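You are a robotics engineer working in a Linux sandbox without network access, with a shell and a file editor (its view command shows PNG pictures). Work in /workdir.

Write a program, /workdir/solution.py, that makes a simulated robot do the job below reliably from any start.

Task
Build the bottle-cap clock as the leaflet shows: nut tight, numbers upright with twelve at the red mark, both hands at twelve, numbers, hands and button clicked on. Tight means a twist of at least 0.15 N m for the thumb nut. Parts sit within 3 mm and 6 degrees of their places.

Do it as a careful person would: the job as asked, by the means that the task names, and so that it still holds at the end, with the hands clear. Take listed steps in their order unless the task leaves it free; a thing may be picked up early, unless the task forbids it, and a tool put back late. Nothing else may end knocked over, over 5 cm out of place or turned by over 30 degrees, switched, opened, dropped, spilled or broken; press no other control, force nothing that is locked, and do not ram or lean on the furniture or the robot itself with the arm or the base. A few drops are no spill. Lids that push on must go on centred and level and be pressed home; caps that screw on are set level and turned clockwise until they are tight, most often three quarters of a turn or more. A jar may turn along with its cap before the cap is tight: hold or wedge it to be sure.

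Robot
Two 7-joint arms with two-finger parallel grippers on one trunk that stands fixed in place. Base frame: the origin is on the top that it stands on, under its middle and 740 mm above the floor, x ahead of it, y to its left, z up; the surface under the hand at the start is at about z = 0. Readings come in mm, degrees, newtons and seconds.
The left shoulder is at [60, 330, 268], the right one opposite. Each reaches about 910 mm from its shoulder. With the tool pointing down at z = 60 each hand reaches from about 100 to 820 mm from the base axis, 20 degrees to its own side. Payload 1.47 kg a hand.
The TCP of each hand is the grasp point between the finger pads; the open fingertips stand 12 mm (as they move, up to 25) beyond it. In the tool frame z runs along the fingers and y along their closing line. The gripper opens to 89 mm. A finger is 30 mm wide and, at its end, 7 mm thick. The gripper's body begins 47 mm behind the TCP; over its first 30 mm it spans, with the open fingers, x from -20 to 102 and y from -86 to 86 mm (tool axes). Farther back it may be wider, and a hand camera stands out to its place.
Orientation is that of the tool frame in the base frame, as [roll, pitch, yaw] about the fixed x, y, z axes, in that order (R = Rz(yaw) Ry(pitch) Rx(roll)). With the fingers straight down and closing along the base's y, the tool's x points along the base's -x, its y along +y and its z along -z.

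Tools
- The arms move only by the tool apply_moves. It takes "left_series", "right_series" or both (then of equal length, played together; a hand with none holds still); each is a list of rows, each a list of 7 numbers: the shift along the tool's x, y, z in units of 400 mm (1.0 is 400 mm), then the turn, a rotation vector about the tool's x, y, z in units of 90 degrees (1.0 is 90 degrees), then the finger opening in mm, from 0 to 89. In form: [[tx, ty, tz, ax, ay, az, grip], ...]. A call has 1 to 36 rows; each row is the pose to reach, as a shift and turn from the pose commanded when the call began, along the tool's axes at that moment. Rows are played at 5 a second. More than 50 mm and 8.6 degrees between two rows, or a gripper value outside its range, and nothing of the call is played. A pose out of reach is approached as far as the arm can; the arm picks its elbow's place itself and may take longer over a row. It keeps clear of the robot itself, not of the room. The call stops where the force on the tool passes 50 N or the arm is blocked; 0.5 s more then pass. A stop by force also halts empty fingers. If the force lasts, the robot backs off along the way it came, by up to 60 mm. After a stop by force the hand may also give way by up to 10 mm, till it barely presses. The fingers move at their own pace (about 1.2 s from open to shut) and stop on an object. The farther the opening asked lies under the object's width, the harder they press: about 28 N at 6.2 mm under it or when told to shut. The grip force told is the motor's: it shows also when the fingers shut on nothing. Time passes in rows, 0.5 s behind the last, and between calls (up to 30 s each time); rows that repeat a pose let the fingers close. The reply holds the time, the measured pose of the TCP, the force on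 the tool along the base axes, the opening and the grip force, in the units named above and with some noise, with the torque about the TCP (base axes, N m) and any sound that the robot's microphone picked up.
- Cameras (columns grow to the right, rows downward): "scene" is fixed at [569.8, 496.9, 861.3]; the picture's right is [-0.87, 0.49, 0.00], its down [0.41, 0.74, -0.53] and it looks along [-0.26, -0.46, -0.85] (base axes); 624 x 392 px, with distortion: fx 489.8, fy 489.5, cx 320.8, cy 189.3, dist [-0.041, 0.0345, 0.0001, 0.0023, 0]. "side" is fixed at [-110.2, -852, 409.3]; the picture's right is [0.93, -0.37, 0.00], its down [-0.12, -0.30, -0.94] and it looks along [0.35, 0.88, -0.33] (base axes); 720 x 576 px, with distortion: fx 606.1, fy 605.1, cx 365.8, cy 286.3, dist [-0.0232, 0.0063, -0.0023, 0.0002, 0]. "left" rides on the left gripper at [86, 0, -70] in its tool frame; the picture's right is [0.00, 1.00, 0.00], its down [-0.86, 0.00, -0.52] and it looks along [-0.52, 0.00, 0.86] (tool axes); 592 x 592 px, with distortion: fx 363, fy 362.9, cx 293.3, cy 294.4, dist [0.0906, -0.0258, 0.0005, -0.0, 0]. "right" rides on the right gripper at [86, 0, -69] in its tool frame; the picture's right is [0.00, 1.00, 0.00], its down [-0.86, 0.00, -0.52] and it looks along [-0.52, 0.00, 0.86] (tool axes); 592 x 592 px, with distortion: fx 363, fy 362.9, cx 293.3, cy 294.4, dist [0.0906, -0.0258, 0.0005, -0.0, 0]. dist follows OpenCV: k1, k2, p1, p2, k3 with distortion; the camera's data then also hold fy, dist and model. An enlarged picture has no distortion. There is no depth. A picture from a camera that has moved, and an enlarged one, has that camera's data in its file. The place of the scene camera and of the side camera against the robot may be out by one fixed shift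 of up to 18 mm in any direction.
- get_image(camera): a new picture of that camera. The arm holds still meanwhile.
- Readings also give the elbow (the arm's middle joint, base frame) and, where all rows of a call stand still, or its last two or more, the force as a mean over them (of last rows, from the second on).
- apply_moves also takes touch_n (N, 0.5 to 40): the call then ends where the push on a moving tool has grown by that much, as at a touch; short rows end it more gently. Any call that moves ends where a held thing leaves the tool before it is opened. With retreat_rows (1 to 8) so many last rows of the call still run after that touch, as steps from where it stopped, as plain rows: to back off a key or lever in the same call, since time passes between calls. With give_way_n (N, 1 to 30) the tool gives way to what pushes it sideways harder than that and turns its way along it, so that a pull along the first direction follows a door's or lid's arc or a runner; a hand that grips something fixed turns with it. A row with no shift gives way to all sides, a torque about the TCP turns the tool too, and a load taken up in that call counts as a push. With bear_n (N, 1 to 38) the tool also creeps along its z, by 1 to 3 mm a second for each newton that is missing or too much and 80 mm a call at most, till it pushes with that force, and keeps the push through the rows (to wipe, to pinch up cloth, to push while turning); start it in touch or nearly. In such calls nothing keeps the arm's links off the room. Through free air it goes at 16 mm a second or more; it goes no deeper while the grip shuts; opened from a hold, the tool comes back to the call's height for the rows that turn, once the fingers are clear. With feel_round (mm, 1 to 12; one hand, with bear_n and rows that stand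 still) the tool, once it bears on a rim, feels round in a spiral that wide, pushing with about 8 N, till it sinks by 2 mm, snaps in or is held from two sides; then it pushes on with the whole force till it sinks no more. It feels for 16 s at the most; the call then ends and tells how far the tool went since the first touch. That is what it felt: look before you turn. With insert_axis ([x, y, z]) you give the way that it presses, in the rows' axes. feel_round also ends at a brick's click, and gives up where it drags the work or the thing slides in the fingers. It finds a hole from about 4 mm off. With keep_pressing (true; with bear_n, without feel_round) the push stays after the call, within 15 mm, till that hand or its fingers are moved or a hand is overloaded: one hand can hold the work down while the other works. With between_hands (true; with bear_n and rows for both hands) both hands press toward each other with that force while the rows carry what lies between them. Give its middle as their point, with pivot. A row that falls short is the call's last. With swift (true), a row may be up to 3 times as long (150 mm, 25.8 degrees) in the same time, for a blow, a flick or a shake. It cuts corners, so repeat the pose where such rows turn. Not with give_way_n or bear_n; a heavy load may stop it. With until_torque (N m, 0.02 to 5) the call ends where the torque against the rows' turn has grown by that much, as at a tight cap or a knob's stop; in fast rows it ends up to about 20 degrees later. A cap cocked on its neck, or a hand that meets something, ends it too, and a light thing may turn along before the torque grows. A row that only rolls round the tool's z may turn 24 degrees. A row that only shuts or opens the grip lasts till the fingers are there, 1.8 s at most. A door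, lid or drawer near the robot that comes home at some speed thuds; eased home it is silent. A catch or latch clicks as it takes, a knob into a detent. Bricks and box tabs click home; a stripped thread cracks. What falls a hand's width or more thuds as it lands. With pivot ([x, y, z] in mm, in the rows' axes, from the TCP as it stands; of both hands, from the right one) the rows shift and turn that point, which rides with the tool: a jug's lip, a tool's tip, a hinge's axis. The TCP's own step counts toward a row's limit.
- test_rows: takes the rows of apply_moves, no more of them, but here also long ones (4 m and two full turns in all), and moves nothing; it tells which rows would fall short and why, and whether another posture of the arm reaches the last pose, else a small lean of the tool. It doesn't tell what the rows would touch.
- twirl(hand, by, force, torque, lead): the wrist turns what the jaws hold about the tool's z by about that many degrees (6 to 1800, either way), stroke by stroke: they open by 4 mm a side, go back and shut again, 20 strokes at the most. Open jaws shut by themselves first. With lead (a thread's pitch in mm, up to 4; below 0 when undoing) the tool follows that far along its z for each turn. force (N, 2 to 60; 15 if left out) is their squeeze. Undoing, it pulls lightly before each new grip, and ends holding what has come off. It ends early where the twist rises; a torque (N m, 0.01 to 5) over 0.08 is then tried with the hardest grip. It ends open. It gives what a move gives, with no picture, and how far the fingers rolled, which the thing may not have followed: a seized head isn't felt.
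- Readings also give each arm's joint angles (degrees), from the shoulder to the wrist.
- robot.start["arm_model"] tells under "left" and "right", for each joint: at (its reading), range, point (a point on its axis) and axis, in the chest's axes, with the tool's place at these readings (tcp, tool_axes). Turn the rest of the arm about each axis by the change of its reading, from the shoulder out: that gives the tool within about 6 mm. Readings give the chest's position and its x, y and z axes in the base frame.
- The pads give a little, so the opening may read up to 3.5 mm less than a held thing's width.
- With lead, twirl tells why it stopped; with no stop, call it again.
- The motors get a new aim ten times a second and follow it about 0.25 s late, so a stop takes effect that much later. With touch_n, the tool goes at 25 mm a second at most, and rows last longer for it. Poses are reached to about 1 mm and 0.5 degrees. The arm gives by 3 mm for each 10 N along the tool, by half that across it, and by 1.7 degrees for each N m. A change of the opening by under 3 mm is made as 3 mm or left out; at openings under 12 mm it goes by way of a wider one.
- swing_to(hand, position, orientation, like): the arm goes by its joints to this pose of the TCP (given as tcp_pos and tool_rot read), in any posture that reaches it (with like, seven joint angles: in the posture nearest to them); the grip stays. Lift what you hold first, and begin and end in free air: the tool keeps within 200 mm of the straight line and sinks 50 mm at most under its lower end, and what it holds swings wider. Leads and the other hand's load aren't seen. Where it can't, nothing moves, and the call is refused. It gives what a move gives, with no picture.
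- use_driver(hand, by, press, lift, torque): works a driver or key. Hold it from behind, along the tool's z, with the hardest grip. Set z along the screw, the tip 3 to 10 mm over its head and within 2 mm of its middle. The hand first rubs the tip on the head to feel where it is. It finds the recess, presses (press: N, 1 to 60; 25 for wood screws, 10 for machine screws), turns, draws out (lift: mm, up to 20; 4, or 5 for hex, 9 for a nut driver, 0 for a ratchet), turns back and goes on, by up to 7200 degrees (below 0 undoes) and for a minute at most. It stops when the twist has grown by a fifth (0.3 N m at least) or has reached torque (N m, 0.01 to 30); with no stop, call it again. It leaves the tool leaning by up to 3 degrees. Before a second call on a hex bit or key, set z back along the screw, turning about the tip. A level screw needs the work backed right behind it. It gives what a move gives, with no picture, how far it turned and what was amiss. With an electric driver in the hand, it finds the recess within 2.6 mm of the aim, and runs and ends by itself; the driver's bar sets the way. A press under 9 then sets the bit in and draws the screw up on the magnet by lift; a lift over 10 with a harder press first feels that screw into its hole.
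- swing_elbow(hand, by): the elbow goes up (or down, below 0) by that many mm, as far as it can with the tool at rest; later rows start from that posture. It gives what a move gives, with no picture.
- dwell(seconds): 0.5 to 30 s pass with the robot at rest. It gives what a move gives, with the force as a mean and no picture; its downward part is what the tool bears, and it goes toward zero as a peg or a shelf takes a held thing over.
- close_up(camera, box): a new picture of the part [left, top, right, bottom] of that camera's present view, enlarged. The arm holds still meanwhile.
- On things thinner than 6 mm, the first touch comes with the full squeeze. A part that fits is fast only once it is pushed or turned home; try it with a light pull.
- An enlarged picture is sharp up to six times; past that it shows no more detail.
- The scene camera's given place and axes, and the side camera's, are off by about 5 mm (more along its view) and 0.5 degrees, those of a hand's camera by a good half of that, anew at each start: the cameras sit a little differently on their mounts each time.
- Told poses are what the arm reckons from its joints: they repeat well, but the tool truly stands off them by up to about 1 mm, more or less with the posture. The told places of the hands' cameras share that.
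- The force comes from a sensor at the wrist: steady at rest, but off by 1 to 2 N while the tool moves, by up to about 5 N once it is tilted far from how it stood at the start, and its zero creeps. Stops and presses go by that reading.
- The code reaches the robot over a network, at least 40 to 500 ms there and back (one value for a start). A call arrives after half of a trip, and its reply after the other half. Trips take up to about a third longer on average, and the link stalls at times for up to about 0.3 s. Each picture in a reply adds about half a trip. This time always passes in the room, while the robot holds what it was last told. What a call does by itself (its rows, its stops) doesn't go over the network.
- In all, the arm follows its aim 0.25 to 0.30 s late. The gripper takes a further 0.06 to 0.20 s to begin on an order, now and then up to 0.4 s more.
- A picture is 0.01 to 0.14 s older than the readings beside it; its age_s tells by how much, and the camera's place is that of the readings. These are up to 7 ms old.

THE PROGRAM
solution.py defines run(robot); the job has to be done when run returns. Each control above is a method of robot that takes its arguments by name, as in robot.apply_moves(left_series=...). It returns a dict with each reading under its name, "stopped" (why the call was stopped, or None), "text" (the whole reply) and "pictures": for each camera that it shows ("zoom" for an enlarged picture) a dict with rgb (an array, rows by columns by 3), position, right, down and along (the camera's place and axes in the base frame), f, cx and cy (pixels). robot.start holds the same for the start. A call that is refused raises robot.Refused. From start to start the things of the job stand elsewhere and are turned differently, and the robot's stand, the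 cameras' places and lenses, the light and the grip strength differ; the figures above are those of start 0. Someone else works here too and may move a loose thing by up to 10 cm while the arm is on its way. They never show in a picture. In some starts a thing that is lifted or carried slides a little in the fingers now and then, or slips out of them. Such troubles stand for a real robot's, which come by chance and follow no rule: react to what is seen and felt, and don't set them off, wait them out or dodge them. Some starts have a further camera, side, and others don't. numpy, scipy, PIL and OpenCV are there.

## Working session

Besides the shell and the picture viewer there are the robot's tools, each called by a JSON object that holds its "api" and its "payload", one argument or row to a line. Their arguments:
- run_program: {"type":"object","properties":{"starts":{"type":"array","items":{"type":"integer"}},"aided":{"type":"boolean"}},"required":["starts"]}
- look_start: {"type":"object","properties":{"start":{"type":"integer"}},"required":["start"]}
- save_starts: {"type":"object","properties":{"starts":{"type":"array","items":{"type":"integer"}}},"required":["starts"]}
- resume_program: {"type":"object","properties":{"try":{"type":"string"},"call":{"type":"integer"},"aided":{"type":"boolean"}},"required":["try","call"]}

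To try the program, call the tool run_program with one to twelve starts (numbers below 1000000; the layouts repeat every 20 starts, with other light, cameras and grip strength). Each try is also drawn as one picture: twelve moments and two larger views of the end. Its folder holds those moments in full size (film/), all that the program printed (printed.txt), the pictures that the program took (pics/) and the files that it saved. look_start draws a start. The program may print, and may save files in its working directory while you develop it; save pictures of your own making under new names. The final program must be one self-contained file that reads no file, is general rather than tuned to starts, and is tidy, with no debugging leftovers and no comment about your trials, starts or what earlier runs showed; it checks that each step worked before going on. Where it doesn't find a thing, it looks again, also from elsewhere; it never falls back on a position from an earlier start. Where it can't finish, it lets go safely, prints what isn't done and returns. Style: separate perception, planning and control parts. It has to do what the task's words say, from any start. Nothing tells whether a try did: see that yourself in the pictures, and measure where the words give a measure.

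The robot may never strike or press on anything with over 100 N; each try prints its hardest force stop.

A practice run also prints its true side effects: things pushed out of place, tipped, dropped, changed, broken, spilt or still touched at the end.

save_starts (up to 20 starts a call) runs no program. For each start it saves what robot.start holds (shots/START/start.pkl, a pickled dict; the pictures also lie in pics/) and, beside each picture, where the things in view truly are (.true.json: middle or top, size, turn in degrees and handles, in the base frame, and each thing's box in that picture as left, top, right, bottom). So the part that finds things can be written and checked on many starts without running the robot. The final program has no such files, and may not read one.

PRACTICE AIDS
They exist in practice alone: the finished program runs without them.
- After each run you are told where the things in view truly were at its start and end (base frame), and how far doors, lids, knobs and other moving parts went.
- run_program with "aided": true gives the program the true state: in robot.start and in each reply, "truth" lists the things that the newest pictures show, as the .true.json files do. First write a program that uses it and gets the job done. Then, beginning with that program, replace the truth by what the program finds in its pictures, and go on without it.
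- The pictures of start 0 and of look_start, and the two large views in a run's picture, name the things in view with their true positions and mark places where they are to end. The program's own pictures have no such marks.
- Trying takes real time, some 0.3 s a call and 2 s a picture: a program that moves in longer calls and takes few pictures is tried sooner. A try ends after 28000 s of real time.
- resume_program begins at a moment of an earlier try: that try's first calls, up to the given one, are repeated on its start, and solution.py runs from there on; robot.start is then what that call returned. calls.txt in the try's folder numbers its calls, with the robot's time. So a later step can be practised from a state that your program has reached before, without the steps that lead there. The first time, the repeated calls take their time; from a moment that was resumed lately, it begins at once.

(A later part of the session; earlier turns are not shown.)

```bash
cd /workdir && cat src/p3* 
```

```text
# ---------------------------------------------------------------------------
# Perception: finding the things of the kit and reading the caps
# ---------------------------------------------------------------------------

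TABLE_X, TABLE_Y = (-40.0, 740.0), (-880.0, 760.0)
BACK_ROW = 655.0  # Beyond this x the table holds tall things that are no part of the job.
MAP_STEP, LABEL_STEP = 4.0, 0.3
WELL_SEEN, FULLY_SEEN, PLAINLY_SEEN = 0.55, 0.72, 0.9  # shares of a part's edges


def map_grid(x_range=TABLE_X, y_range=TABLE_Y, step=MAP_STEP):
    """Points on the plane z = 0, as an array of x by y by 3."""
    x, y = np.meshgrid(np.arange(*x_range, step), np.arange(*y_range, step), indexing="ij")
    return np.dstack([x, y, np.zeros_like(x)])


def paint_map(views, paint, grid):
    """For each point of the grid: 1 where the views show the paint, -1 where not, 0 where they show nothing."""
    total = seen = 0
    for view in views:
        pixels = view.project(grid)
        clear = sample(view.clear.astype(np.float32), pixels)
        total, seen = total + clear * (2 * sample(view.paint(paint), pixels) - 1), seen + clear
    return total / np.maximum(seen, 1)


def match_pattern(views, thing, grid, yaws, allowed=True):
    """How well at best the thing's pattern shows on the grid, from -1 to 1, and at which level pose."""
    maps = [paint_map(views, patch.paint, grid + patch.z * UP) for patch in thing.pattern]
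    half = math.ceil((0.71 * thing.size + 20) / MAP_STEP)
    best = -1.0, None
    for yaw in yaws:
        score = 0
        for patch, image in zip(thing.pattern, maps):
            kernel = np.zeros((2 * half + 1, 2 * half + 1), np.float32)
            cells = np.round(patch.points @ turn(z=yaw)[:2, :2].T / MAP_STEP).astype(int) + half
            np.add.at(kernel, tuple(cells.T), patch.weight / len(cells))
            score = score + cv2.filter2D(image, -1, kernel, borderType=cv2.BORDER_CONSTANT)
        score = np.where(allowed, score, -9) / sum(abs(patch.weight) for patch in thing.pattern)
        cell = np.unravel_index(score.argmax(), score.shape)
        if score[cell] > best[0]:
            best = float(score[cell]), frame(grid[cell]) @ turn(z=yaw)
    return best


def find_large(views, thing, height=0.0, taken=()):
    """The level pose of a large thing anywhere on the table, but not on the taken solids; or None."""
    grid = map_grid()
    allowed = np.ones(grid.shape[:2], bool)
    for solid in taken:
        allowed &= solid.distance(grid + solid.corners[:, 2].mean() * UP) > 30
    period = 90 if thing in (CRADLE, DIAL) else 180
    score, pose = match_pattern(views, thing, grid + height * UP, np.arange(-period / 2, period / 2, 5), allowed)
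    if score < 0.4:
        return None
    return fit(views, thing.shape, pose, (6, 6, 0, 0, 0, 3), (8, 5, 3, 2))


def find_near(view, thing, guess, held=False):
    """The pose of a large thing within a few cm and degrees of the guess, as one view has it; held keeps it level."""
    (x, y, z), span = place_of(guess), 0.71 * thing.size + 50
    grid = map_grid((x - span, x + span), (y - span, y + span)) + z * UP
    near = np.linalg.norm(grid - (x, y, z), axis=2) < 35
    pose = match_pattern([view], thing, grid, yaw_of(guess) + np.arange(-6, 7, 3), near)[1]
    spread = (6, 6, 0, 0, 0, 3) if held else (6, 6, 8, 1, 1, 3)
    return fit([view], thing.shape, pose, spread, (7, 5, 3.5, 2.5, 1.5, 1, 0.6))


def facing_right_way(views, thing, pose):
    """Of the four quarter turns of a square thing, the one at which the views show its front."""
    def likeness(turned):
        return sum(patch.weight * paint_map(views, patch.paint, carry(turned, [
            np.c_[patch.points, np.full(len(patch.points), patch.z)]])).mean() for patch in thing.front)

    return max((pose @ spin for spin in turns(90)), key=likeness)


def find_papers(views, taken):
    """Wedges, side by side, that hold the leaflet and the card, which lean back behind the work."""
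    grid = map_grid((470, TABLE_X[1]))
    pale = paint_map(views, "pale", grid) > 0.3
    for view in views:
        pale &= sample(view.cover(taken, grow=12).astype(np.float32), view.project(grid)) == 0
    pale = ndimage.binary_opening(ndimage.binary_closing(pale, iterations=3), np.ones((8, 8)))
    wedges = []
    for first in range(0, grid.shape[1], 10):
        points = grid[:, first:first + 10][pale[:, first:first + 10]]
        if len(points):
            foot = points[:, 0].min() - MAP_STEP
            wedges.append(Solid([(foot + x, y, z) for x, z in ((0, 0), (200, 0), (160, 300))
                                 for y in (points[:, 1].min() - MAP_STEP, points[:, 1].max() + MAP_STEP)]))
    return wedges


def blobs_of(view, part, known, height):
    """Patches that may be the part or its label and that no known solid accounts for, as (merit, view, pixel)."""
    blobs = patches_of(view, part.paint, sum(solid.hull.area for solid in part.shape.solids[:part.painted]) / 4, known, height)
    return blobs + (patches_of(view, "label", 2.4 * LABEL_RADIUS ** 2, known, height) if part.label else [])


def patches_of(view, paint, whole, known, height):
    """Sharply bounded patches of a paint whose area is about whole."""
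    open_view = view.clear & ~view.cover(known, grow=3)
    gap = max(1, round(0.5 * view.scale(view.at_height(view.size / 2, height))))
    mask = cv2.morphologyEx(((view.paint(paint) > 0.5) & open_view).astype(np.uint8), cv2.MORPH_CLOSE,
                            np.ones((2 * gap + 1, 2 * gap + 1)))
    sharp = ndimage.maximum_filter(view.slopes(), 5 if paint == "steel" else 3) / 0.1
    sharp = np.minimum(sharp, 1) * ndimage.minimum_filter(open_view, 5, mode="constant")
    blobs = []
    for outline in cv2.findContours(mask, cv2.RETR_LIST, cv2.CHAIN_APPROX_NONE)[0]:
        moments, outline = cv2.moments(outline), outline[:, 0]
        if cv2.contourArea(outline, oriented=True) < -4:
            middle = np.array([moments["m10"], moments["m01"]]) / moments["m00"]
            point = view.at_height(middle, height)
            share = (moments["m00"] + len(outline) / 2) / view.scale(point) ** 2 / whole
            if 0.25 < share < 2.6 and TABLE_X[0] < point[0] < BACK_ROW and view.rays(middle)[2] < -0.4:
                solidity = moments["m00"] / cv2.contourArea(cv2.convexHull(outline))
                merit = sharp[outline[:, 1], outline[:, 0]].mean() ** 2 * min(solidity / 0.7, 1)
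                blobs.append((merit * math.exp(-math.log(share / 1.2) ** 2 / 2), view, middle))
    return blobs


@functools.lru_cache(maxsize=None)
def orientations(period):
    """Rotations about 15 degrees apart, for a silhouette that is the same after a turn by period about z."""
    leans = [turn(z=azimuth) @ turn(y=tilt) for tilt in range(0, 181, 15)
             for azimuth in np.linspace(0, 360, max(1, round(24 * math.sin(math.radians(tilt)))), endpoint=False)]
    return np.array([lean @ turn(z=spin) for lean in leans for spin in range(0, period, 15)])


class Silhouettes:
    """Compares a part's painted area and its label with the paint that some views show about a point.

    Paint on a lookalike says little for the part, and its lack where something
    may stand in front says little against it.
    """

    def __init__(self, views, part, point, lookalikes, others):
        self.views, self.part = views, part
        self.solids = part.shape.solids[:part.painted]
        corners = np.vstack([solid.corners for solid in self.solids])
        self.core = (corners.min(axis=0) + corners.max(axis=0)) / 2
        span = 2.3 * np.linalg.norm(corners - self.core, axis=1).max()
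        self.cell = max(0.8, span / 50)
        self.side = 2 * math.ceil(span / self.cell / 2) + 1
        self.zooms = [1 / (self.cell * view.scale(point)) for view in views]
        self.paints, self.maps = [part.paint] + ["label"] * bool(part.label), []
        for view, zoom in zip(views, self.zooms):
            shows = np.array([2 * view.paint(paint) - 1 for paint in self.paints])
            doubtful = np.where(shows > 0, view.cover(lookalikes, grow=2), view.cover(others))
            shows = np.dstack(np.float32(shows * np.where(doubtful, 0.2, 1) * view.clear))
            self.maps.append(cv2.GaussianBlur(shows, (0, 0), 0.4 / zoom))

    def drawn(self, view, zoom, pose):
        """The painted area at a pose, in cells about the part's core."""
        middle = view.project(carry(pose, self.core))
        image = np.zeros((3 * self.side, 3 * self.side, len(self.paints)), np.uint8)
        areas = [(solid.corners, (255, 0)) for solid in self.solids]
        if self.part.label and faces(pose, view) > 0:
            areas.append((circle(LABEL_RADIUS, CAP_TOP, 24), (0, 255)))
        for corners, value in areas:
            cells = (view.project(carry(pose, corners)) - middle) * 3 * zoom + (len(image) - 1) / 2
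            cv2.fillConvexPoly(image, cv2.convexHull(np.round(cells * 16).astype(np.int32)), value, shift=4)
        return cv2.resize(image, (self.side,) * 2, interpolation=cv2.INTER_AREA).astype(np.float32) / 255

    def around(self, point, margin):
        """For each view the paint in cells about a point, with a margin round the silhouette."""
        half = self.side // 2 + margin
        cells = np.dstack(np.mgrid[-half:half + 1, -half:half + 1][::-1])
        return [sample(shows, view.project(point) + cells / zoom)
                for view, zoom, shows in zip(self.views, self.zooms, self.maps)]

    def search(self, point, rotations, reach, steps):
        """For each rotation: how much paint is covered at best within reach of the point, and at which pose."""
        points = point + np.mgrid[-steps:steps + 1, -steps:steps + 1, -steps:steps + 1].reshape(3, -1).T * reach / steps
        points = points[points[:, 2] > -reach / steps]
        cells = [np.round((view.project(points) - view.project(point)) * zoom).astype(int)
                 for view, zoom in zip(self.views, self.zooms)]
        margin = np.abs(cells).max()
        windows, found = self.around(point, margin), []
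        for rotation in rotations:
            pose = frame(point) @ rotation @ frame(-self.core)
            covers = sum(cv2.matchTemplate(window, self.drawn(view, zoom, pose), cv2.TM_CCORR)[y + margin, x + margin]
                         for view, zoom, window, (x, y) in zip(self.views, self.zooms, windows, map(np.transpose, cells)))
            found.append((covers.max(), frame(points[covers.argmax()] - point) @ pose))
        return sorted(found, key=lambda result: -result[0])

    def cover(self, pose):
        """How much paint is covered at a pose, and how much could be."""
        images = [self.drawn(view, zoom, pose) for view, zoom in zip(self.views, self.zooms)]
        return np.sum(np.multiply(images, self.around(carry(pose, self.core), 0))), np.sum(images)

    def candidates(self, point, period):
        """The best level pose, and the best few at any tilt that differ."""
        rough = [pose for _, pose in self.search(point, orientations(period), 24, 8)]
        rough = rough[:60] + [pose for pose in rough if tilt_of(pose) < 1][:4]
        poses = [pose for _, pose in sorted((
            self.search(carry(pose, self.core), [frame(rotation=pose[:3, :3])], 4, 4)[0] for pose in rough),
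            key=lambda result: -result[0])]
        chosen = [next(pose for pose in poses if tilt_of(pose) < 1)]
        for pose in poses:
            gaps = [gap_between(pose, other) for other in chosen[1:]]
            if len(chosen) < 4 and all(distance > self.part.size / 2 or angle > 25 for distance, angle in gaps):
                chosen.append(pose)
        return chosen


def pose_near(views, part, point, lookalikes, others):
    """The part's pose, however it lies near the point, from two or more views; None if they don't show it."""
    silhouettes = Silhouettes(views, part, point, lookalikes, others)
    candidates = silhouettes.candidates(point, 360 if part in HANDS else 90 if part is MOVEMENT else 15)
    most_cover = max(1, *(silhouettes.cover(pose)[0] for pose in candidates))
    spins = turns(90) if part is MOVEMENT else [np.eye(4), turn(z=15)] if part is NUT else [np.eye(4)]
    body = Shape(silhouettes.solids)
    best = 0, None
    for (guess, tipping), side in itertools.product(zip(candidates, (0, 12, 12, 12)), (np.eye(4), part.turned_over(np.eye(4)))):
        rough = fit(views, body, guess @ side, (3, 3, 3, tipping, tipping, 12), (4, 3, 2, 1.5, 1), part.paint, others)
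        for spin in spins:
            pose, shown = refine(views, part, rough @ spin, (2, 2, 2, 4, 4, 6), 2 if part is MOVEMENT else 1, others)
            cover, whole = silhouettes.cover(pose)
            corners = carry(pose, part.corners)
            buried = np.mean(np.min([corners[:, 2], *(solid.distance(corners) for solid in others)], axis=0) < -2.5)
            merit = shown + cover / most_cover - max(0, -2 - corners[:, 2].min()) / 10
            if part is MOVEMENT:
                merit += agreement(views, HANGER, pose, None, [*others, body.solids[0].moved(pose)]) / 2
            if merit > best[0] and shown > WELL_SEEN and shown + cover / whole > 1.05 and buried < 0.3:
                best = merit, pose
    return best[1]


def pose_in_fingers(view, part, guess, middle):
    """The pose of a held part, which may have slid about the middle of the grip, and the share of it that shows."""
    def refined(start):
        return refine([view], part, start, (1.5, 1.5, 0.5, 3, 3, 4), 2)

    pivot = frame(middle, view.tool[:3, :3])
    slides = [pivot @ motion(sign * step) @ inverse(pivot)
              for step in np.diag((4, 0, 3, 9, 9, 9)) if step.any() for sign in (1, -1)]
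    pose, shown = refined(guess)
    for _ in range(4):
        if shown > PLAINLY_SEEN:
            break
        best = max((refined(slide @ pose) for slide in slides), key=lambda found: found[1])
        if best[1] < shown + 0.04:
            break
        pose, shown = best
    return refined(pose) if gap_between(guess, pose)[1] > 3 else (pose, shown)


def hand_on_shaft(view, hand, seat, others):
    """The pose of a hand that hangs at any turn on the shaft, and the share of it that shows.

    A loose hand rests above its seat, and its blade droops.
    """
    reach = hand.corners[:, 0].max()
    along = np.arange(13, reach - 5, 2.0)
    probes = np.array([[(x, y, 1.4) for x in along] for y in (0, -9, 9)])
    shows = np.where(view.clear, view.paint(hand.paint) - 0.5, 0).astype(np.float32)
    found = []
    for height, droop in ((0, 0), (2, 0), (2, 5), (7, 3)):
        poses = [shift(z=height) @ seat @ spin @ turn(y=droop) for spin in turns(1.5)]
        blade, *flanks = np.array([sample(shows, view.project(carry(pose, probes))).mean(axis=1) for pose in poses]).T
        guess = poses[ndimage.uniform_filter1d(2 * blade - sum(flanks), 7, mode="wrap").argmax()]
        pose, shown = refine([view], hand, guess, (0.7, 0.7, 1.5, 3, 3, 5), 3, others)
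        in_view = sample(view.clear.astype(np.float32), view.project(carry(pose, probes[:1]))).mean()
        found.append((pose, shown if in_view > 0.6 else 0.0))
    return max(found, key=lambda result: result[1])


def refine(views, part, guess, spread, reach, others=()):
    """The part's pose within reach of the guess, and the share of its edges that show there."""
    reaches = [step for step in (3, 2, 1.4, 1, 0.7, 0.5, 0.4) if step <= reach]
    if not part.label:
        pose = fit(views, part.shape, guess, spread, reaches, None, others)
        return pose, share_shown(views, part.shape, pose, None, others)
    facing = sorted((view for view in views if faces(guess, view) > 0.25), key=lambda view: -faces(guess, view))
    if facing:
        score, start = match_label(facing[0], part, guess, reach + 3)
        if score > 0.65:
            pose = fit(facing, part.label, frame(place_of(guess), start[:3, :3]), spread, (0.7, 0.5, 0.4, 0.3), None, others, start)
            shown = share_shown(facing, part.label, pose, None, others)
            return pose, shown if shown > PLAINLY_SEEN or read_label(facing[0], pose, 2)[1] is part else 0.0
        if faces(guess, facing[0]) > 0.4:
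            return guess, 0.0
    pose = fit(views, part.shape, guess, (*spread[:5], 0), [*reaches[:-2], 1], part.paint, others)
    inside = [sample(view.paint(part.paint), view.project(carry(pose, [circle(6, CAP_TOP)]))).mean()
              for view in views if faces(pose, view) < -0.6]
    if np.mean(inside or [1]) < 0.3:
        return pose, 0.0
    return pose, 0.5 + 0.3 * share_shown(views, part.shape, pose, part.paint, others)


def faces(pose, view):
    """How squarely the top of a thing faces the camera, from -1 to 1."""
    return unit(place_of(view.pose) - place_of(pose)) @ pose[:3, 2]


def share_shown(views, shape, pose, paint, others):
    """The share of a shape's edges that show; between several views the arm's own errors are allowed for."""
    if len(views) == 1:
        return agreement(views, shape, pose, paint, others)
    own_poses = [fit([view], shape, pose, (0.3, 0.3, 0.3, 0, 0, 0), (1, 0.5), paint, others) for view in views]
    return np.mean([agreement([view], shape, own, paint, others) for view, own in zip(views, own_poses)])


@functools.lru_cache(maxsize=None)
def label_kernels(number):
    """The disc of a label, and for each 5 degrees of turn its print with mean 0 and length 1."""
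    half = round(10.2 / LABEL_STEP)
    disc = (np.hypot(*np.mgrid[-half:half + 1, -half:half + 1]) <= half).astype(np.float32)
    kernels = []
    for spin in turns(5):
        ink = np.zeros(disc.shape, np.uint8)
        outlines = [np.round((carry(spin, outline)[:, 1::-1] / LABEL_STEP + half) * 16).astype(np.int32)
                    for outline in number_outlines(number)]
        ink = cv2.GaussianBlur(cv2.fillPoly(ink, outlines, 255, shift=4).astype(np.float32), (0, 0), 0.8)
        kernel = (ink[disc > 0].mean() - ink) * disc
        kernels.append((spin, kernel / length(kernel)))
    return disc, kernels


def match_label(view, cap, guess, reach):
    """How well at best the cap's number shows within reach of the guess, from 0 to 1, and at which pose."""
    disc, kernels = label_kernels(cap.number)
    span = (len(disc) // 2 + round(reach / LABEL_STEP)) * LABEL_STEP
    grid = map_grid(*[(-span, span + LABEL_STEP / 2)] * 2, LABEL_STEP)
    image = sample(view.smooth.max(axis=2), view.project(carry(guess, grid + CAP_TOP * UP))) + 10
    paper = cv2.morphologyEx(image, cv2.MORPH_CLOSE, cv2.getStructuringElement(cv2.MORPH_ELLIPSE, (15, 15)))
    image = 200 * (image / paper - 1)
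    sums, squares = (cv2.matchTemplate(values, disc, cv2.TM_CCORR) for values in (image, image * image))
    contrast = np.sqrt(np.maximum(squares - sums ** 2 / disc.sum(), 25 * disc.sum()))
    best = 0.0, guess
    for spin, kernel in kernels:
        score = cv2.matchTemplate(image, kernel, cv2.TM_CCORR) / contrast
        row, column = np.unravel_index(score.argmax(), score.shape)
        if score[row, column] > best[0]:
            best = float(score[row, column]), guess @ frame(grid[row + len(disc) // 2, column + len(disc) // 2]) @ spin
    return best


def read_label(view, guess, reach):
    """The cap whose number shows best within reach of the guess, as (score, cap, pose)."""
    matches = [(*match_label(view, cap, guess, reach), cap) for cap in CAPS]
    score, pose, cap = max(matches, key=lambda match: match[0])
    return score, cap, pose


def read_tray(view, tray):
    """The poses of the caps that the view shows on the tray's posts."""
    labels = sorted((read_label(view, tray @ frame(place), 5) for place in TRAY_PLACES), key=lambda label: label[0])
    return {cap: pose for score, cap, pose in labels if score > 0.8}


def bare_table(views, grid):
    """For each point of the grid, how far the nearest spot is that the views don't show as bare table."""
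    bare = ndimage.binary_closing(paint_map(views, "table", grid) > 0)
    return ndimage.distance_transform_edt(bare) * MAP_STEP
```

```bash
cd /workdir && cat src/p4* 
```

```text
# ---------------------------------------------------------------------------
# Planning: what an arm reaches, what is in the way, and how to take a part
# ---------------------------------------------------------------------------

GRASP_ROOM, RELEASE_ROOM = 8.0, 4.0
LIFT, HOVER, HEADROOM = 14.0, 35.0, 15.0
WALL_ROOM = 660.0  # how far to the left of the cradle the tool may go
MOST_CHECKS = 1500


class Chain:
    """The joints of one arm, as the robot describes them, and the solids of the other arm when that is parked."""

    def __init__(self, start, side):
        model = start["arm_model"][side]
        chest = frame(start["chest position"], np.array(start["chest axes"]).T)
        self.rest, self.limits = np.array(model["at"]), np.array(model["range"])
        self.points = carry(chest, model["point"])
        self.axes = unit(np.array(model["axis"]) @ chest[:3, :3].T)
        self.tool = chest @ frame(model["tcp"], Rotation.from_matrix(np.array(model["tool_axes"]).T).as_matrix())
        self.foot = self.points[0] * (1, 1, 0)
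        self.roll_sense = -np.sign(self.axes[6] @ self.tool[:3, 2])
        self.neighbour = []

    def forward(self, angles):
        """The tool's pose, and a point on each joint's axis with that axis."""
        swings = Rotation.from_rotvec(self.axes * (angles - self.rest)[:, None], degrees=True).as_matrix()
        pose, points, axes = np.eye(4), [], []
        for point, axis, swing in zip(self.points, self.axes, swings):
            points.append(carry(pose, point))
            axes.append(pose[:3, :3] @ axis)
            pose = pose @ frame(point - swing @ point, swing)
        return pose @ self.tool, np.array(points), np.array(axes)

    def solve(self, tool):
        """Joint angles for a tool pose, with the elbow up and room to spare; None out of reach."""
        azimuth, *_, roll = self.polar(tool)
        angles = np.array([azimuth * self.axes[0, 2], 0, 0, 110, 0, 70, self.roll_sense * roll])
        spare = np.array([5, 5, 5, 3, 5, 5, 10])
        for _ in range(30):
            pose, points, axes = self.forward(angles)
            miss = np.r_[(place_of(tool) - place_of(pose)) / 300, np.radians(six_of(tool @ inverse(pose))[3:])]
            if length(miss) < 1e-3:
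                return angles
            slopes = np.vstack([np.cross(axes, place_of(pose) - points).T / 300, axes.T])
            slopes[:, 2] = 0
            step = slopes.T @ np.linalg.solve(slopes @ slopes.T + 1e-4 * np.eye(6), miss)
            angles = angles + np.degrees(step) * min(1, 0.5 / np.abs(step).max())
            angles = np.clip(angles, self.limits[:, 0] + spare, self.limits[:, 1] - spare)
        return None

    def solids(self, tool):
        """The room that the arm takes up at a tool pose."""
        points = self.forward(self.solve(tool))[1]
        ball = unit(np.array([way for way in itertools.product((-1.0, 0.0, 1.0), repeat=3) if any(way)]))
        joints = [points[1] + 85 * ball, points[3] + 85 * ball, points[5] + 95 * ball, place_of(tool) + 115 * ball]
        return [Solid(np.vstack(ends)) for ends in zip(joints, joints[1:])]

    def polar(self, tool, angles=None):
        """A tool pose as azimuth, radius and height about the foot, two angles of lean and the roll."""
        x, y, z = place_of(tool) - self.foot
        azimuth = bearing((x, y))
        local = turn(z=-azimuth) @ tool @ turn(x=180)
        lean = unit(np.cross(UP, local[:3, 2])) * tilt_of(local)
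        roll = yaw_of(turn(*-lean) @ local)
        if angles is not None:
            roll = self.roll_sense * angles[6] + wrap(roll - self.roll_sense * angles[6])
        return np.array([azimuth, math.hypot(x, y), z, lean[0], lean[1], roll])

    def from_polar(self, values):
        azimuth, radius, z, lean_x, lean_y, roll = values
        return (frame(self.foot) @ turn(z=azimuth) @ shift(radius, 0, z) @ turn(lean_x, lean_y)
                @ turn(z=roll) @ turn(x=180))


def is_colourless(part):
    return bool(part.label) or part.paint in ("black", "steel")


class Bench:
    """Where the things on the table are known to be, and which parts are fitted."""

    def __init__(self, chains):
        self.poses, self.fitted = {}, []
        self.robot = [turned_body([(60, 0), (60, 330)], 12, centre)
                      for centre in [(10, 0)] + [chain.foot[:2] for chain in chains]]
        self.back_row = box((BACK_ROW + 15, TABLE_X[1] + 100), TABLE_Y, (0, 230))
        self.papers, self.stands, self.bare_spots = [], [], []

    def solids(self, thing):
        return [solid.moved(self.poses[thing]) for solid in (*thing.shape.solids, *thing.posts)]

    def obstacles(self, without=None):
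        return ([*self.robot, self.back_row, *self.papers, *self.stands]
                + [solid for thing in self.poses if thing is not without for solid in self.solids(thing)])

    def near(self, point, without, within=150):
        """The solids that may hide something at the point."""
        return [solid for solid in self.obstacles(without) if solid.distance(point) < within and solid.high[2] > point[2]]

    def lookalikes(self, part):
        """Solids in which the part's paint may show without being the part."""
        alike = [other for other in self.poses if isinstance(other, Part) and other not in (part, MOVEMENT)
                 and (other.paint == part.paint or (is_colourless(other) and is_colourless(part)))]
        solids = [solid for other in alike for solid in self.solids(other)]
        if MOVEMENT in self.fitted:
            solids += [solid.moved(self.poses[MOVEMENT]) for solid in SHAFT.solids]
        if DIAL in self.poses and part.paint == "red":
            solids.append(prism(RED_MARK[:, :2], (DIAL_FACE - 1, DIAL_FACE)).moved(self.poses[DIAL]))
        return self.robot + self.papers + solids

    def lies_on(self, thing, point):
        return thing.shape.solids[0].distance(carry(inverse(self.poses[thing]), point) * (1, 1, 0) + UP) < 0

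    def move(self, thing, pose):
        """Takes a new pose for a thing; what is fitted to the board or lies on the tray moves along."""
        change, riders = pose @ inverse(self.poses[thing]), self.fitted if thing is DIAL else []
        if thing is TRAY:
            riders = [cap for cap in CAPS if cap in self.poses and self.lies_on(TRAY, place_of(self.poses[cap]))]
        self.poses.update({rider: change @ self.poses[rider] for rider in riders})
        self.poses[thing] = pose

    def seat(self, part):
        """The pose in which the part is to end; the board's lies halfway between the cradle's middle and the shaft."""
        base = self.poses[CRADLE if part in (MOVEMENT, DIAL) else DIAL]
        if part is MOVEMENT:
            x, y = 0, 0
        elif part.number:
            x, y, _ = peg_place(part.number)
        else:
            x, y, _ = carry(inverse(base) @ self.poses[MOVEMENT], (0, 0, 45)) * (0.5 if part is DIAL else 1)
        return base @ shift(x, y, SEATS[part].height)

    def free_spots(self, part, point, count=3):
        """Places on the bare table with room for the part and the fingers, those near a point and roomy first."""
        places, spots = np.reshape(self.bare_spots, (-1, 3)), []
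        room = np.min([solid.distance(places + 5 * UP) for solid in self.obstacles(part)], axis=0)
        order = np.argsort(np.linalg.norm(places - point, axis=1) - 1.5 * np.minimum(room, 110))
        for place in places[order[room[order] > 40 + part.size / 3]]:
            if len(spots) < count and all(length(place - other) > 70 for other in spots):
                spots.append(place)
        return spots


@dataclass
class Cloud:
    """Points on a moving thing, each with the room that it needs."""
    points: np.ndarray
    radii: np.ndarray

    @staticmethod
    def around(solids, step, radius):
        points = np.vstack([solid.skin(step) for solid in solids])
        return Cloud(points, np.full(len(points), float(radius)))

    def moved(self, pose):
        return Cloud(carry(pose, self.points), self.radii)

    def __add__(self, other):
        return Cloud(np.vstack([self.points, other.points]), np.r_[self.radii, other.radii])

    def clearance(self, obstacles, enough=12.0):
        """The least distance to the table and the obstacles, up to enough."""
        least = min(enough, (self.points[:, 2] - self.radii).min())
        low = self.points - (self.radii + enough)[:, None]
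        high = self.points + (self.radii + enough)[:, None]
        lowest, highest = low.min(axis=0), high.max(axis=0)
        for solid in obstacles:
            if np.all(solid.low < highest) and np.all(solid.high > lowest):
                near = np.flatnonzero(low[:, 2] < solid.high[2])
                near = near[np.all((low[near] < solid.high) & (high[near] > solid.low), axis=1)]
                if len(near):
                    least = min(least, (solid.distance(self.points[near]) - self.radii[near]).min())
        return least

    def room_below(self, obstacles, margin):
        """How far the points can sink and still keep a margin."""
        depth = 0.0
        for _ in range(8):
            step = self.moved(shift(z=-depth)).clearance(obstacles, 40) - margin
            if step < 1:
                break
            depth += step
        return depth

    def free_run(self, obstacles, way, margin, most):
        """How far, up to most, the points can move along a way and still keep a margin; below 0 if they lack it now."""
        runs = np.arange(0, most + 3.5, 3)
        return next((run for run in runs if self.moved(frame(run * way)).clearance(obstacles, 2) < margin), runs[-1]) - 3


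@functools.lru_cache(maxsize=None)
def finger_cloud(opening, room=0):
    """The fingers at an opening, and opened by room from there."""
    clouds = [Cloud.around(finger_solids(width, fingertip(opening)), 2.5, 0) for width in {opening, opening + room}]
    cloud = functools.reduce(Cloud.__add__, clouds)
    behind = fingertip(opening) - cloud.points[:, 2]
    keep = (behind < 12) | (np.arange(len(behind)) % 5 == 0)
    return Cloud(cloud.points[keep], np.interp(behind[keep], (12, 30), (0, 4)))


@functools.lru_cache(maxsize=None)
def body_cloud(opening):
    return Cloud.around(body_solids(opening), 12, 8)


def hand_cloud(opening):
    return finger_cloud(opening) + body_cloud(opening)


@functools.lru_cache(maxsize=None)
def part_cloud(part):
    return Cloud.around(part.shape.solids, max(2.0, np.ptp(part.corners) / 25), 0)


def arm_fits(chain, tool, opening, obstacles):
    """Whether the arm can hold the tool there with its body, wrist and forearm clear."""
    obstacles = [*obstacles, *chain.neighbour]
    if body_cloud(round(opening)).moved(tool).clearance(obstacles) < 0:
        return False
    angles = chain.solve(tool)
    if angles is None:
        return False
    points = chain.forward(angles)[1]
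    forearm = Cloud(np.linspace(points[3], points[5], 8), np.full(8, 62.0))
    return forearm.clearance([solid for solid in obstacles if solid.distance(chain.foot + UP) > 0]) >= 0


def tool_fits(chain, tool, opening, obstacles):
    return (finger_cloud(round(opening)).moved(tool).clearance(obstacles) > 8
            and arm_fits(chain, tool, opening, obstacles))


def parking_pose(chain, bench):
    """High up and swung out to the arm's own side; on the left, only as far as the wall beyond the table allows."""
    aside = -280
    if chain.foot[1] > 0:
        aside = np.clip(bench.poses[CRADLE][1, 3] + WALL_ROOM - chain.foot[1], 0, 280) if CRADLE in bench.poses else 0
    return chain.from_polar((math.degrees(math.asin(aside / 290)), 290, 330, 0, 0, 0))


def overhead_pose(arm, eye):
    """The tool pose at which the camera looks straight down from the eye, with the fingers on its far side."""
    for spin in sorted(range(-180, 180, 10), key=abs):
        tool = frame(eye, axes_from(-UP, heading(90 + spin))) @ inverse(arm.mount)
        if arm.chain.solve(tool) is not None:
            return tool
    raise Trouble(f"the {arm.side} camera cannot look down from {eye}")


def vantages(arm, point, height, wanted_roll, visited, obstacles):
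    """Yields tool poses near a roll, each unlike the others, that show the point from a side not yet visited."""
    chain, (ahead, _, behind) = arm.chain, place_of(arm.mount)
    azimuth, stands, offered = bearing(point - chain.foot), [], []

    def sight(tool):
        return unit(place_of(tool @ arm.mount) - point)

    for roll, lean, slant in itertools.product(range(-150, 151, 15), (0, -15, 15, -30, 30), (25, 10, 35)):
        tool = (pointing_down(point, azimuth + roll, lean)
                @ shift(x=(height - behind) * math.tan(math.radians(slant)) - ahead, z=-height))
        alike = sum(max(0, 0.5 - length(sight(tool) - sight(other))) for other in visited)
        stands.append((abs(roll - wanted_roll) / 60 + abs(slant - 25) / 30 + strain(chain, tool) + 8 * alike, tool))
    for _, tool in sorted(stands, key=lambda stand: stand[0])[:200]:
        if all(wrists_apart(tool, other) for other in offered) and tool_fits(chain, tool, arm.opening, obstacles):
            offered.append(tool)
            yield tool


def wrists_apart(tool, other):
    return length(carry(tool, (0, 0, -250)) - carry(other, (0, 0, -250))) > 35


def routes(chain, start, angles, goal, cloud, obstacles, low=False):
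    """Clear ways between two tool poses, the low ones first: up, round the arm's foot and down.

    If low is asked for, the first way follows the tops of what it passes over.
    """
    obstacles = [*obstacles, *chain.neighbour]
    first, last = chain.polar(start, angles), chain.polar(goal, chain.solve(goal))
    change = np.abs(last - first)
    count = max(1, math.ceil(max(change[0] * max(first[1], last[1]) / 1400, change[1] / 25, *(change[3:] / 8))))
    wanted = min(10, *(cloud.moved(pose).clearance(obstacles) - 1 for pose in (start, goal)))
    line, top = np.linspace(first, last, 2 * count + 1), max(first[2], last[2])
    heights = [np.minimum(line[:, 2] + 80, top), line[:, 2]] + [top + rise for rise in (0, 20, 45, 80, 130, 200)]
    bulges = (0, 0), (0, -60), (0, 60), (15, 0), (-15, 0), (30, -30), (-30, -30)
    for height, bulge in itertools.product(heights[0 if change[2] > 20 else 2:], bulges):
        way = line.copy()
        way[:, 2] = height
        way[:, :2] += np.outer(np.sin(np.linspace(0, math.pi, len(way))), bulge)
        poses = [chain.from_polar(values) for values in way]
        if all(cloud.moved(pose).clearance(obstacles) >= wanted for pose in poses):
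            if low:
                dips = np.array([cloud.moved(pose).room_below(obstacles, HEADROOM) for pose in poses])
                dips = ndimage.minimum_filter1d(dips, 5)
                dips[[0, -1]] = np.minimum(dips, way[:, 2] - line[:, 2])[[0, -1]]
                yield [shift(z=-dip) @ pose for dip, pose in zip(dips[::2], poses[::2])] + [goal]
                low = False
            yield poses[::2] + [goal]


@dataclass
class Plan:
    """How to move a part: the grip, the tool's pose on the part, where that is to end, and the room to open."""
    chain: Chain
    grip: Grip
    grasp: np.ndarray
    target: np.ndarray
    room: float


def grasp_on(grip, hold, lean, aside=0.0, depth=0.0):
    """The tool's pose on a part; the middle of the band lies aside on the pads and depth behind their tips."""
    return (hold @ shift(z=np.mean(grip.band)) @ turn(x=180) @ turn(y=lean)
            @ shift(x=-aside, z=depth - fingertip(grip.width)))


@functools.lru_cache(maxsize=None)
def seatings(grip, lean):
    """Places for a part on the pads as (cost, aside, depth), those that hold it best first."""
    if grip.by_corners:
        return [(0.0, -math.copysign(PAD_HALF_WIDTH, lean), 1.5)] if 15 < abs(lean) < 35 else []
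    line = np.linspace((0, 0, grip.band[0]), (0, 0, grip.band[1]), 12)
    options = []
    for aside, depth in itertools.product((0, -5, 5, -9, 9, -11.5, 11.5), np.arange(-1, 8, 0.5)):
        x, _, z = carry(inverse(grasp_on(grip, np.eye(4), lean, aside, depth)), line).T
        inside = np.minimum(PAD_HALF_WIDTH - np.abs(x), fingertip(grip.width) - z)
        held = np.clip(inside / 2.5, 0, 1).mean()
        if held > 0.35:
            options.append((2 * (1 - held) + 0.03 * abs(aside) + 0.02 * depth, aside, depth))
    return sorted(options)


def fixed_targets(part, seat):
    """The poses in which a part is let go in its seat."""
    poses = [shift(z=SEATS[part].drop) @ seat @ spin for spin in turns(part.period)]
    return lambda chain, grasp: [(0, pose) for pose in poses]


def resting_targets(part, spots, tilt, leeway, most_drop):
    """Poses in which a part can be let go over one of the spots, within leeway of a tilt."""
    corners, middle, body = part.corners, part.middle, body_cloud(round(part.width + GRASP_ROOM))

    def targets(chain, grasp):
        options = []
        for lean in range(-70, 71, 5):
            pose = pointing_down((0, 0, 0), 0, lean) @ inverse(grasp)
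            if abs(tilt_of(pose) - tilt) <= leeway:
                pose = shift(*-carry(pose, middle)[:2], -carry(pose, corners)[:, 2].min()) @ pose
                drop = max(0, 2 - body.moved(pose @ grasp).clearance(()))
                options += [(abs(tilt_of(pose) - tilt) / 8 + height / 3, lean, shift(z=height) @ pose)
                            for height in drop + np.array([0, 3, 7, 11]) if height <= most_drop]
        options.sort(key=lambda option: option[0] + lean_strain(abs(option[1])))
        return [(cost + 0.2 * rank, frame(spot) @ turn(z=bearing(spot - chain.foot) + roll) @ pose)
                for cost, _, pose in options[:8] for rank, spot in enumerate(spots) for roll in (0, 90, -90, 150)]

    return targets


def ways_to_rest(part, tilt):
    """How a part at this tilt may be set down, as (tilt, leeway, most drop), the best way first.

    What can't be set upright in one go is laid on its side, and what lies in
    a corner is at least brought into the open.
    """
    ways = [(0, part.topple, 3)]
    if tilt > 105 and not part.number:
        ways.append((90, 15, 3))
    if tilt > 60:
        ways += [(0, part.topple, 40), (0, part.topple, 72), (90 if tilt < 135 and not part.number else 180, 30, 3)]
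    return ways


def plan_moves(chains, part, source, targets, obstacles, most_effort):
    """Yields plans for taking a part from its source to one of the targets, the best first.

    targets(chain, grasp) lists (cost, pose of the part). The first chain is
    preferred. Candidates are only checked in full at the head of the queue.
    """
    queue, order, checked = [], itertools.count(), 0
    spaces = {grip: Space(part, grip, obstacles) for grip in part.grips}
    holds = [(grip, hold) for grip in part.grips for hold in grip.holds]
    for chain, (grip, hold), lean in itertools.product(chains, holds, range(-180, 180, 10)):
        effort = strain(chain, source @ grasp_on(grip, hold, lean)) + 0.7 * (chain is not chains[0])
        if effort < most_effort:
            queue.append((effort + grip.cost + hindrance(part, hold), next(order), (chain, grip, hold, lean, None)))
    heapq.heapify(queue)
    while queue:
        cost, _, entry = heapq.heappop(queue)
        if isinstance(entry, Plan):
            if has_route(entry, part, source, obstacles):
                yield entry
            elif checked > MOST_CHECKS:
                return
            checked += 50
            continue
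        chain, grip, hold, lean, target = entry
        grasp, space, raised = grasp_on(grip, hold, lean), spaces[grip], shift(z=grip.graze) @ source
        if target is None:
            options = targets(chain, grasp)
            if options and space.best_seating(chain, hold, lean, [raised]):
                for extra, target in options:
                    extra += strain(chain, target @ grasp)
                    heapq.heappush(queue, (cost + extra, next(order), (chain, grip, hold, lean, target)))
        elif checked < MOST_CHECKS:
            checked += 1
            best = space.best_seating(chain, hold, lean, [raised, target])
            if best:
                heapq.heappush(queue, (cost + best[0] - 1.0, next(order), Plan(chain, grip, best[1], target, best[2])))


def has_route(plan, part, source, obstacles):
    start, goal = (shift(z=height) @ pose @ plan.grasp for height, pose in ((LIFT, source), (HOVER, plan.target)))
    cloud = hand_cloud(round(plan.grip.width)) + part_cloud(part).moved(inverse(plan.grasp))
    return any(routes(plan.chain, start, plan.chain.solve(start), goal, cloud, obstacles))


def plan_drags(chains, part, pose, obstacles):
    """Yields ways to draw a part along with the shut fingers on its top, as (chain, tool, shift), the best first."""
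    body = carry(pose, part.shape.solids[0].corners)
    top = np.r_[body[:, :2].mean(axis=0), body[:, 2].max() - 1]
    near = [solid for solid in obstacles if solid.distance(top) < 150]
    sliding, drags = part_cloud(part).moved(shift(z=1.5) @ pose), []
    walls = [solid for solid in near if solid.high[2] > sliding.points[:, 2].min()]
    margin = min(sliding.clearance(near), 0) - 1
    for angle in range(0, 360, 15):
        way = heading(angle)
        free = sliding.free_run(near, way, margin, 60)
        for spin, back, lean in itertools.product((0, 90, 180, 270), (0, part.width / 3), (0, 30)):
            tool = pointing_down(top - back * way, angle + spin, lean) @ shift(15 * bool(lean), 0, -fingertip(0))
            run = finger_cloud(0).moved(tool).free_run(near, way, 0.7, free) if free > 8 else 0
            room = min([40, *(solid.distance(body.mean(axis=0) + run * way) for solid in walls)])
            drags += [(strain(chain, tool) + (back - run - room) / 8, chain, tool, run * way) for chain in chains if run > 8]
    for _, chain, tool, way in sorted(drags, key=lambda drag: drag[0]):
        if all(arm_fits(chain, frame(step) @ tool, 0, obstacles) for step in (HOVER * UP, 0 * way, way)):
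            yield chain, tool, way


class Space:
    """The room that the obstacles leave to a hand that holds a part; answers are kept."""

    def __init__(self, part, grip, obstacles):
        self.part, self.grip, self.obstacles = part, grip, obstacles
        self.width, self.answers = round(grip.width), {}

    def recall(self, question, pose, decimals, work_out):
        key = question, (np.round(pose[:3] * (20, 20, 20, 1), decimals) + 0.0).tobytes()
        if key not in self.answers:
            self.answers[key] = work_out()
        return self.answers[key]

    def admits(self, chain, tool):
        """Whether the arm fits in there and on its way up from there."""
        return self.recall(chain, tool, 0, lambda: all(
            arm_fits(chain, shift(z=z) @ tool, self.width + GRASP_ROOM, self.obstacles) for z in (0, HOVER + 15)))

    def spare(self, tool, room):
        """How far the fingers stay from everything, shut or opened by room."""
        near = self.recall(None, frame(place_of(tool) / 20), 0, lambda: [
            solid for solid in self.obstacles if solid.distance(place_of(tool)) < 130])
        return self.recall(room, tool, 1, lambda: finger_cloud(self.width, room).moved(tool).clearance(near, 1.5))

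    def best_seating(self, chain, hold, lean, poses):
        """The firmest grasp that is clear at each pose of the part, as (cost, grasp, room to open at the first); or None."""
        grip, width, best = self.grip, self.width, None
        if not all(self.admits(chain, pose @ grasp_on(grip, hold, lean)) for pose in poses):
            return None
        middle = carry(hold, (0, 0, np.mean(grip.band)))
        own = [solid for solid in self.part.shape.solids if 0 < solid.distance(middle) < 60]
        tips = np.array([(x, y * width / 2, fingertip(width)) for x in (-16, 16) for y in (-1, 1)])
        for cost, aside, depth in seatings(grip, lean):
            if best and (cost >= best[0] or len(poses) == 1):
                break
            grasp = grasp_on(grip, hold, lean, aside, depth)
            if min(carry(pose @ grasp, tips)[:, 2].min() for pose in poses) < 0.8:
                continue
            spare = min(self.spare(pose @ grasp, RELEASE_ROOM) for pose in poses)
            fingers = carry(grasp, finger_cloud(width, RELEASE_ROOM).points)
            if spare < 0.7 or any(solid.distance(fingers).min() < 0.7 for solid in own):
                continue
            if all(self.admits(chain, pose @ grasp) for pose in poses):
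                for extra, room in ((0, GRASP_ROOM), (0.5, RELEASE_ROOM)):
                    least = min(spare, self.spare(poses[0] @ grasp, room))
                    total = cost + extra + 0.8 * (1.5 - least)
                    if least >= 0.7 and (best is None or total < best[0]):
                        best = total, grasp, room
        return best


def strain(chain, tool):
    """A cost for tool poses that lean, roll far, or lie near the ends of the arm's reach or near the other arm."""
    offset = place_of(tool) - chain.foot
    roll = abs(wrap(yaw_of(tool) - bearing(offset)))
    radius = length(offset[:2])
    lean = math.degrees(math.acos(min(1.0, max(-1.0, -tool[2, 2]))))
    from_other = length((place_of(tool) - 200 * tool[:3, 2] - chain.foot * (1, -1, 0))[:2])
    return (lean_strain(lean) + 0.3 * (roll / 180) ** 2 + max(radius - 620, 250 - radius, 0) / 150
            + max(260 - from_other, 0) / 40)


def lean_strain(lean):
    return lean / 15 + (max(lean - 40, 0) / 20) ** 2


def hindrance(part, hold):
    """A cost for holds in which the camera sees little of a hand's blade."""
    return 0.3 * abs(hold[1, 0]) if part in HANDS else 0
```

```bash
cd /workdir && cat src/p5* 
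```

```text
# ---------------------------------------------------------------------------
# Control: one arm with its fingers and its camera
# ---------------------------------------------------------------------------

STIFFNESS = 3.3  # N at most for each mm that the arm is told to go beyond a touch
THREAD_PITCH = 1.0


class Arm:
    def __init__(self, robot, side):
        self.robot, self.side = robot, side
        self.chain = Chain(robot.start, side)
        self.lens = Lens()
        self.load, self.clicked = None, False
        self.note(robot.start)
        self.reckon()
        self.opening = min(self.width, 89.0)
        self.camera = robot.start["pictures"][side]
        self.mount = inverse(self.tool) @ told_pose(self.camera)

    def note(self, reply):
        rotation = Rotation.from_euler("xyz", reply[f"{self.side}_tool_rot"], degrees=True)
        self.tool = frame(reply[f"{self.side}_tcp_pos"], rotation.as_matrix())
        self.angles = np.array(reply[f"{self.side}_joint angles"])
        self.force = np.array(reply[f"{self.side}_contact_force"])
        self.width = reply[f"{self.side}_gripper_width"]
        self.reply = reply
        self.listen(reply)

    def listen(self, reply):
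        self.clicked |= bool(re.search(r"heard.*(snap|click)", reply["text"]))

    def reckon(self, aim=None):
        """Keeps track of the commanded pose, from which rows count; the tool strays about it a little."""
        self.readings = 1 if aim is None else min(self.readings + 1, 6)
        self.aim = self.tool if aim is None else aim @ motion(six_of(inverse(aim) @ self.tool) / self.readings)

    def rows(self, poses):
        """The rows that lead through the poses; their turns run on past half a circle."""
        rows, before = [], np.zeros(3)
        for pose in poses:
            six = six_of(inverse(self.aim) @ pose)
            before = min((six[3:] - extra * unit(six[3:]) for extra in (0, 360)), key=lambda way: length(way - before))
            rows.append([*map(float, six[:3] / 400), *map(float, before / 90), self.opening])
        return {f"{self.side}_series": rows}

    def play(self, poses, pace=40.0, rest=0, **options):
        """Moves through the poses, pace mm a row at most; tells why it was stopped, if it was."""
        steps = subdivide([self.aim, *poses], pace)
        steps += steps[-1:] * rest
        while steps:
            count = 1
            while count < min(len(steps), 36) and gap_between(self.aim, steps[count])[1] < 165:
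                count += 1
            start, end = self.aim, steps[count - 1]
            self.note(self.robot.apply_moves(**self.rows(steps[:count]), **options))
            if self.reply["stopped"] and "touch_n" in options:
                way = unit(place_of(end) - place_of(start))
                self.aim = frame(place_of(start) + way * (way @ (place_of(self.tool) - place_of(start))), end[:3, :3])
            elif self.reply["stopped"] or "bear_n" in options or gap_between(self.tool, end)[0] > 2:
                self.reckon()
            elif gap_between(start, end)[0] > 10:
                self.reckon(end)
            else:
                self.aim = end
            if self.reply["stopped"]:
                return self.reply["stopped"]
            steps = steps[count:]
        return None

    def rehearse(self, poses):
        """What the robot says of a way through the poses, without moving."""
        reply = self.robot.test_rows(**self.rows(poses[::math.ceil(len(poses) / 30)] + poses[-1:]))
        self.listen(reply)
        return reply["text"]

    def follow(self, way, pace=40.0):
        """Moves along a way that should be free; tells whether the arm got to its end."""
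        stopped = self.play(way, pace, rest=1)
        if stopped:
            raise Trouble(f"the {self.side} arm was {stopped.split(';')[0]}")
        distance, angle = gap_between(self.tool, way[-1])
        return distance < 4 and angle < 4

    def move(self, pose, pace=40.0):
        if not self.follow([pose], pace):
            raise Trouble(f"the {self.side} arm fell short of its goal")

    def back_off(self, way, pace=15.0):
        """Shifts the tool; where the robot stands in its own way, the wrist unwinds or a load also moves aside."""
        sense = np.sign(self.chain.polar(self.tool, self.angles)[5])
        asides = [far * heading(angle) for far in (15, 40) for angle in (0, 45, -45, 90, -90)] if self.load else []
        goals = [frame(way + aside) @ self.aim for aside in (0, *asides)]
        goals += [goals[0] @ turn(z=sense * unwinding) for unwinding in (10, 25, 50, 90)]
        goal = next((goal for goal in goals if "fall short" not in self.rehearse(subdivide([self.aim, goal], pace))), goals[0])
        self.move(goal, pace)

    def feel_to(self, pose, push=3.0, pace=3.0):
        """Moves gently toward a pose until something pushes back; tells how many mm are left."""
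        way = unit(place_of(pose) - place_of(self.aim))
        self.play([pose], pace, touch_n=push)
        return float(way @ (place_of(pose) - place_of(self.tool)))

    def press(self, force):
        """From a touch, pushes down harder and harder until it clicks or has this force, and eases off again."""
        touch, unloaded = self.aim, self.force[2]
        for _ in range(6):
            missing = force - (self.force[2] - unloaded)
            if self.clicked or missing < 2:
                break
            self.bear(shift(z=-min(missing, 15) / STIFFNESS - 0.5) @ self.aim, 1.0)
        self.bear(shift(z=-0.5) @ touch, 3.0)

    def bear(self, pose, pace):
        """Commands a pose against something that holds the tool back."""
        self.note(self.robot.apply_moves(**self.rows(subdivide([self.aim, pose], pace) + [pose] * 2)))
        self.aim = pose
        if self.reply["stopped"]:
            self.reckon()
            raise Trouble(f"a press was stopped: {self.reply['stopped']}")

    def screw(self, by, torque):
        """Turns what stands between the jaws, following its thread; tells whether it became tight."""
        self.note(self.robot.twirl(hand=self.side, by=by, force=15, torque=torque, lead=math.copysign(THREAD_PITCH, by)))
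        self.opening = self.width
        tight = "rose to the torque" in (self.reply["stopped"] or "")
        self.reckon()
        return tight

    def way_to(self, goal, obstacles=()):
        """A clear way to the goal that the arm can follow, or None."""
        cloud = hand_cloud(round(self.width if self.load else max(self.width, self.opening)))
        if self.load:
            cloud += part_cloud(self.load.part).moved(self.load.hold)
        ways = routes(self.chain, self.aim, self.angles, goal, cloud, obstacles, low=bool(self.load) and self.load.part is not DIAL)
        for way in itertools.islice(ways, 6):
            verdict = self.rehearse(way)
            if "fall short" not in verdict:
                return way
            if "no clear posture reaches the last pose" in verdict:
                break
        return None

    def reach_any(self, goals, obstacles):
        """Goes to the first of the goals that the arm can get to; tells whether there was one."""
        ways = (self.way_to(goal, obstacles) for goal in goals)
        return any(way and self.follow(way) for way in ways)

    def travel(self, goal, obstacles):
        if not self.reach_any([goal, goal], obstacles):
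            raise Trouble(f"the {self.side} arm found no clear way")

    def swing(self, goal):
        """Goes by the joints, through free air, and ends with the elbow up."""
        angles = self.chain.solve(goal)
        if angles is None:
            raise Trouble(f"a pose is out of the {self.side} arm's reach")
        orientation = Rotation.from_matrix(goal[:3, :3]).as_euler("xyz", degrees=True)
        self.note(self.robot.swing_to(hand=self.side, position=place_of(goal).tolist(),
                                      orientation=orientation.tolist(), like=angles.tolist()))
        self.wait()
        self.reckon()

    def is_holding(self):
        return -4 < self.width - self.load.width < 2

    def wait(self, seconds=0.5):
        self.note(self.robot.dwell(seconds=seconds))

    def set_fingers(self, opening):
        self.opening = float(np.clip(opening, 0, 89))
        self.play([self.aim], rest=1)

    def look(self, point=None, size=None):
        """A view of a field size mm wide around a point, or of all that the camera sees."""
        rows, columns = self.camera["rgb"].shape[:2]
        window = [0, 0, columns, rows]
        if point is not None:
            seen = carry(inverse(self.tool @ self.mount @ self.lens.offset), point)
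            flat = seen[:2] / max(seen[2], 1.0)
            flat *= 1 + self.camera["dist"][0] * min(flat @ flat, 1.0)
            half = np.clip(self.camera["f"] * size / 2 / max(seen[2], 1.0), columns / 12, min(rows, columns) / 2)
            middle = np.clip(flat * self.camera["f"] + (self.camera["cx"], self.camera["cy"]),
                             half, (columns - half, rows - half))
            window = [*(middle - half), *(middle + half)]
        reply = self.robot.close_up(camera=self.side, box=[float(edge) for edge in window])
        self.listen(reply)
        return View(reply["pictures"]["zoom"], self.lens, self.tool, finger_solids(self.width))


@dataclass
class Load:
    """A part in the fingers, its width there, its pose in the tool's frame, and where it came from."""
    part: Part
    width: float
    hold: np.ndarray
    source: np.ndarray


def subdivide(poses, pace, sweep=8.0):
    """The poses after the first, with steps between them of at most pace mm and sweep degrees."""
    steps = []
    for before, after in zip(poses, poses[1:]):
        six = six_of(inverse(before) @ after)
        count = max(1, math.ceil(max(length(six[:3]) / pace, length(six[3:]) / sweep)))
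        steps += [before @ motion(six * k / count) for k in range(1, count + 1)]
    return steps
```

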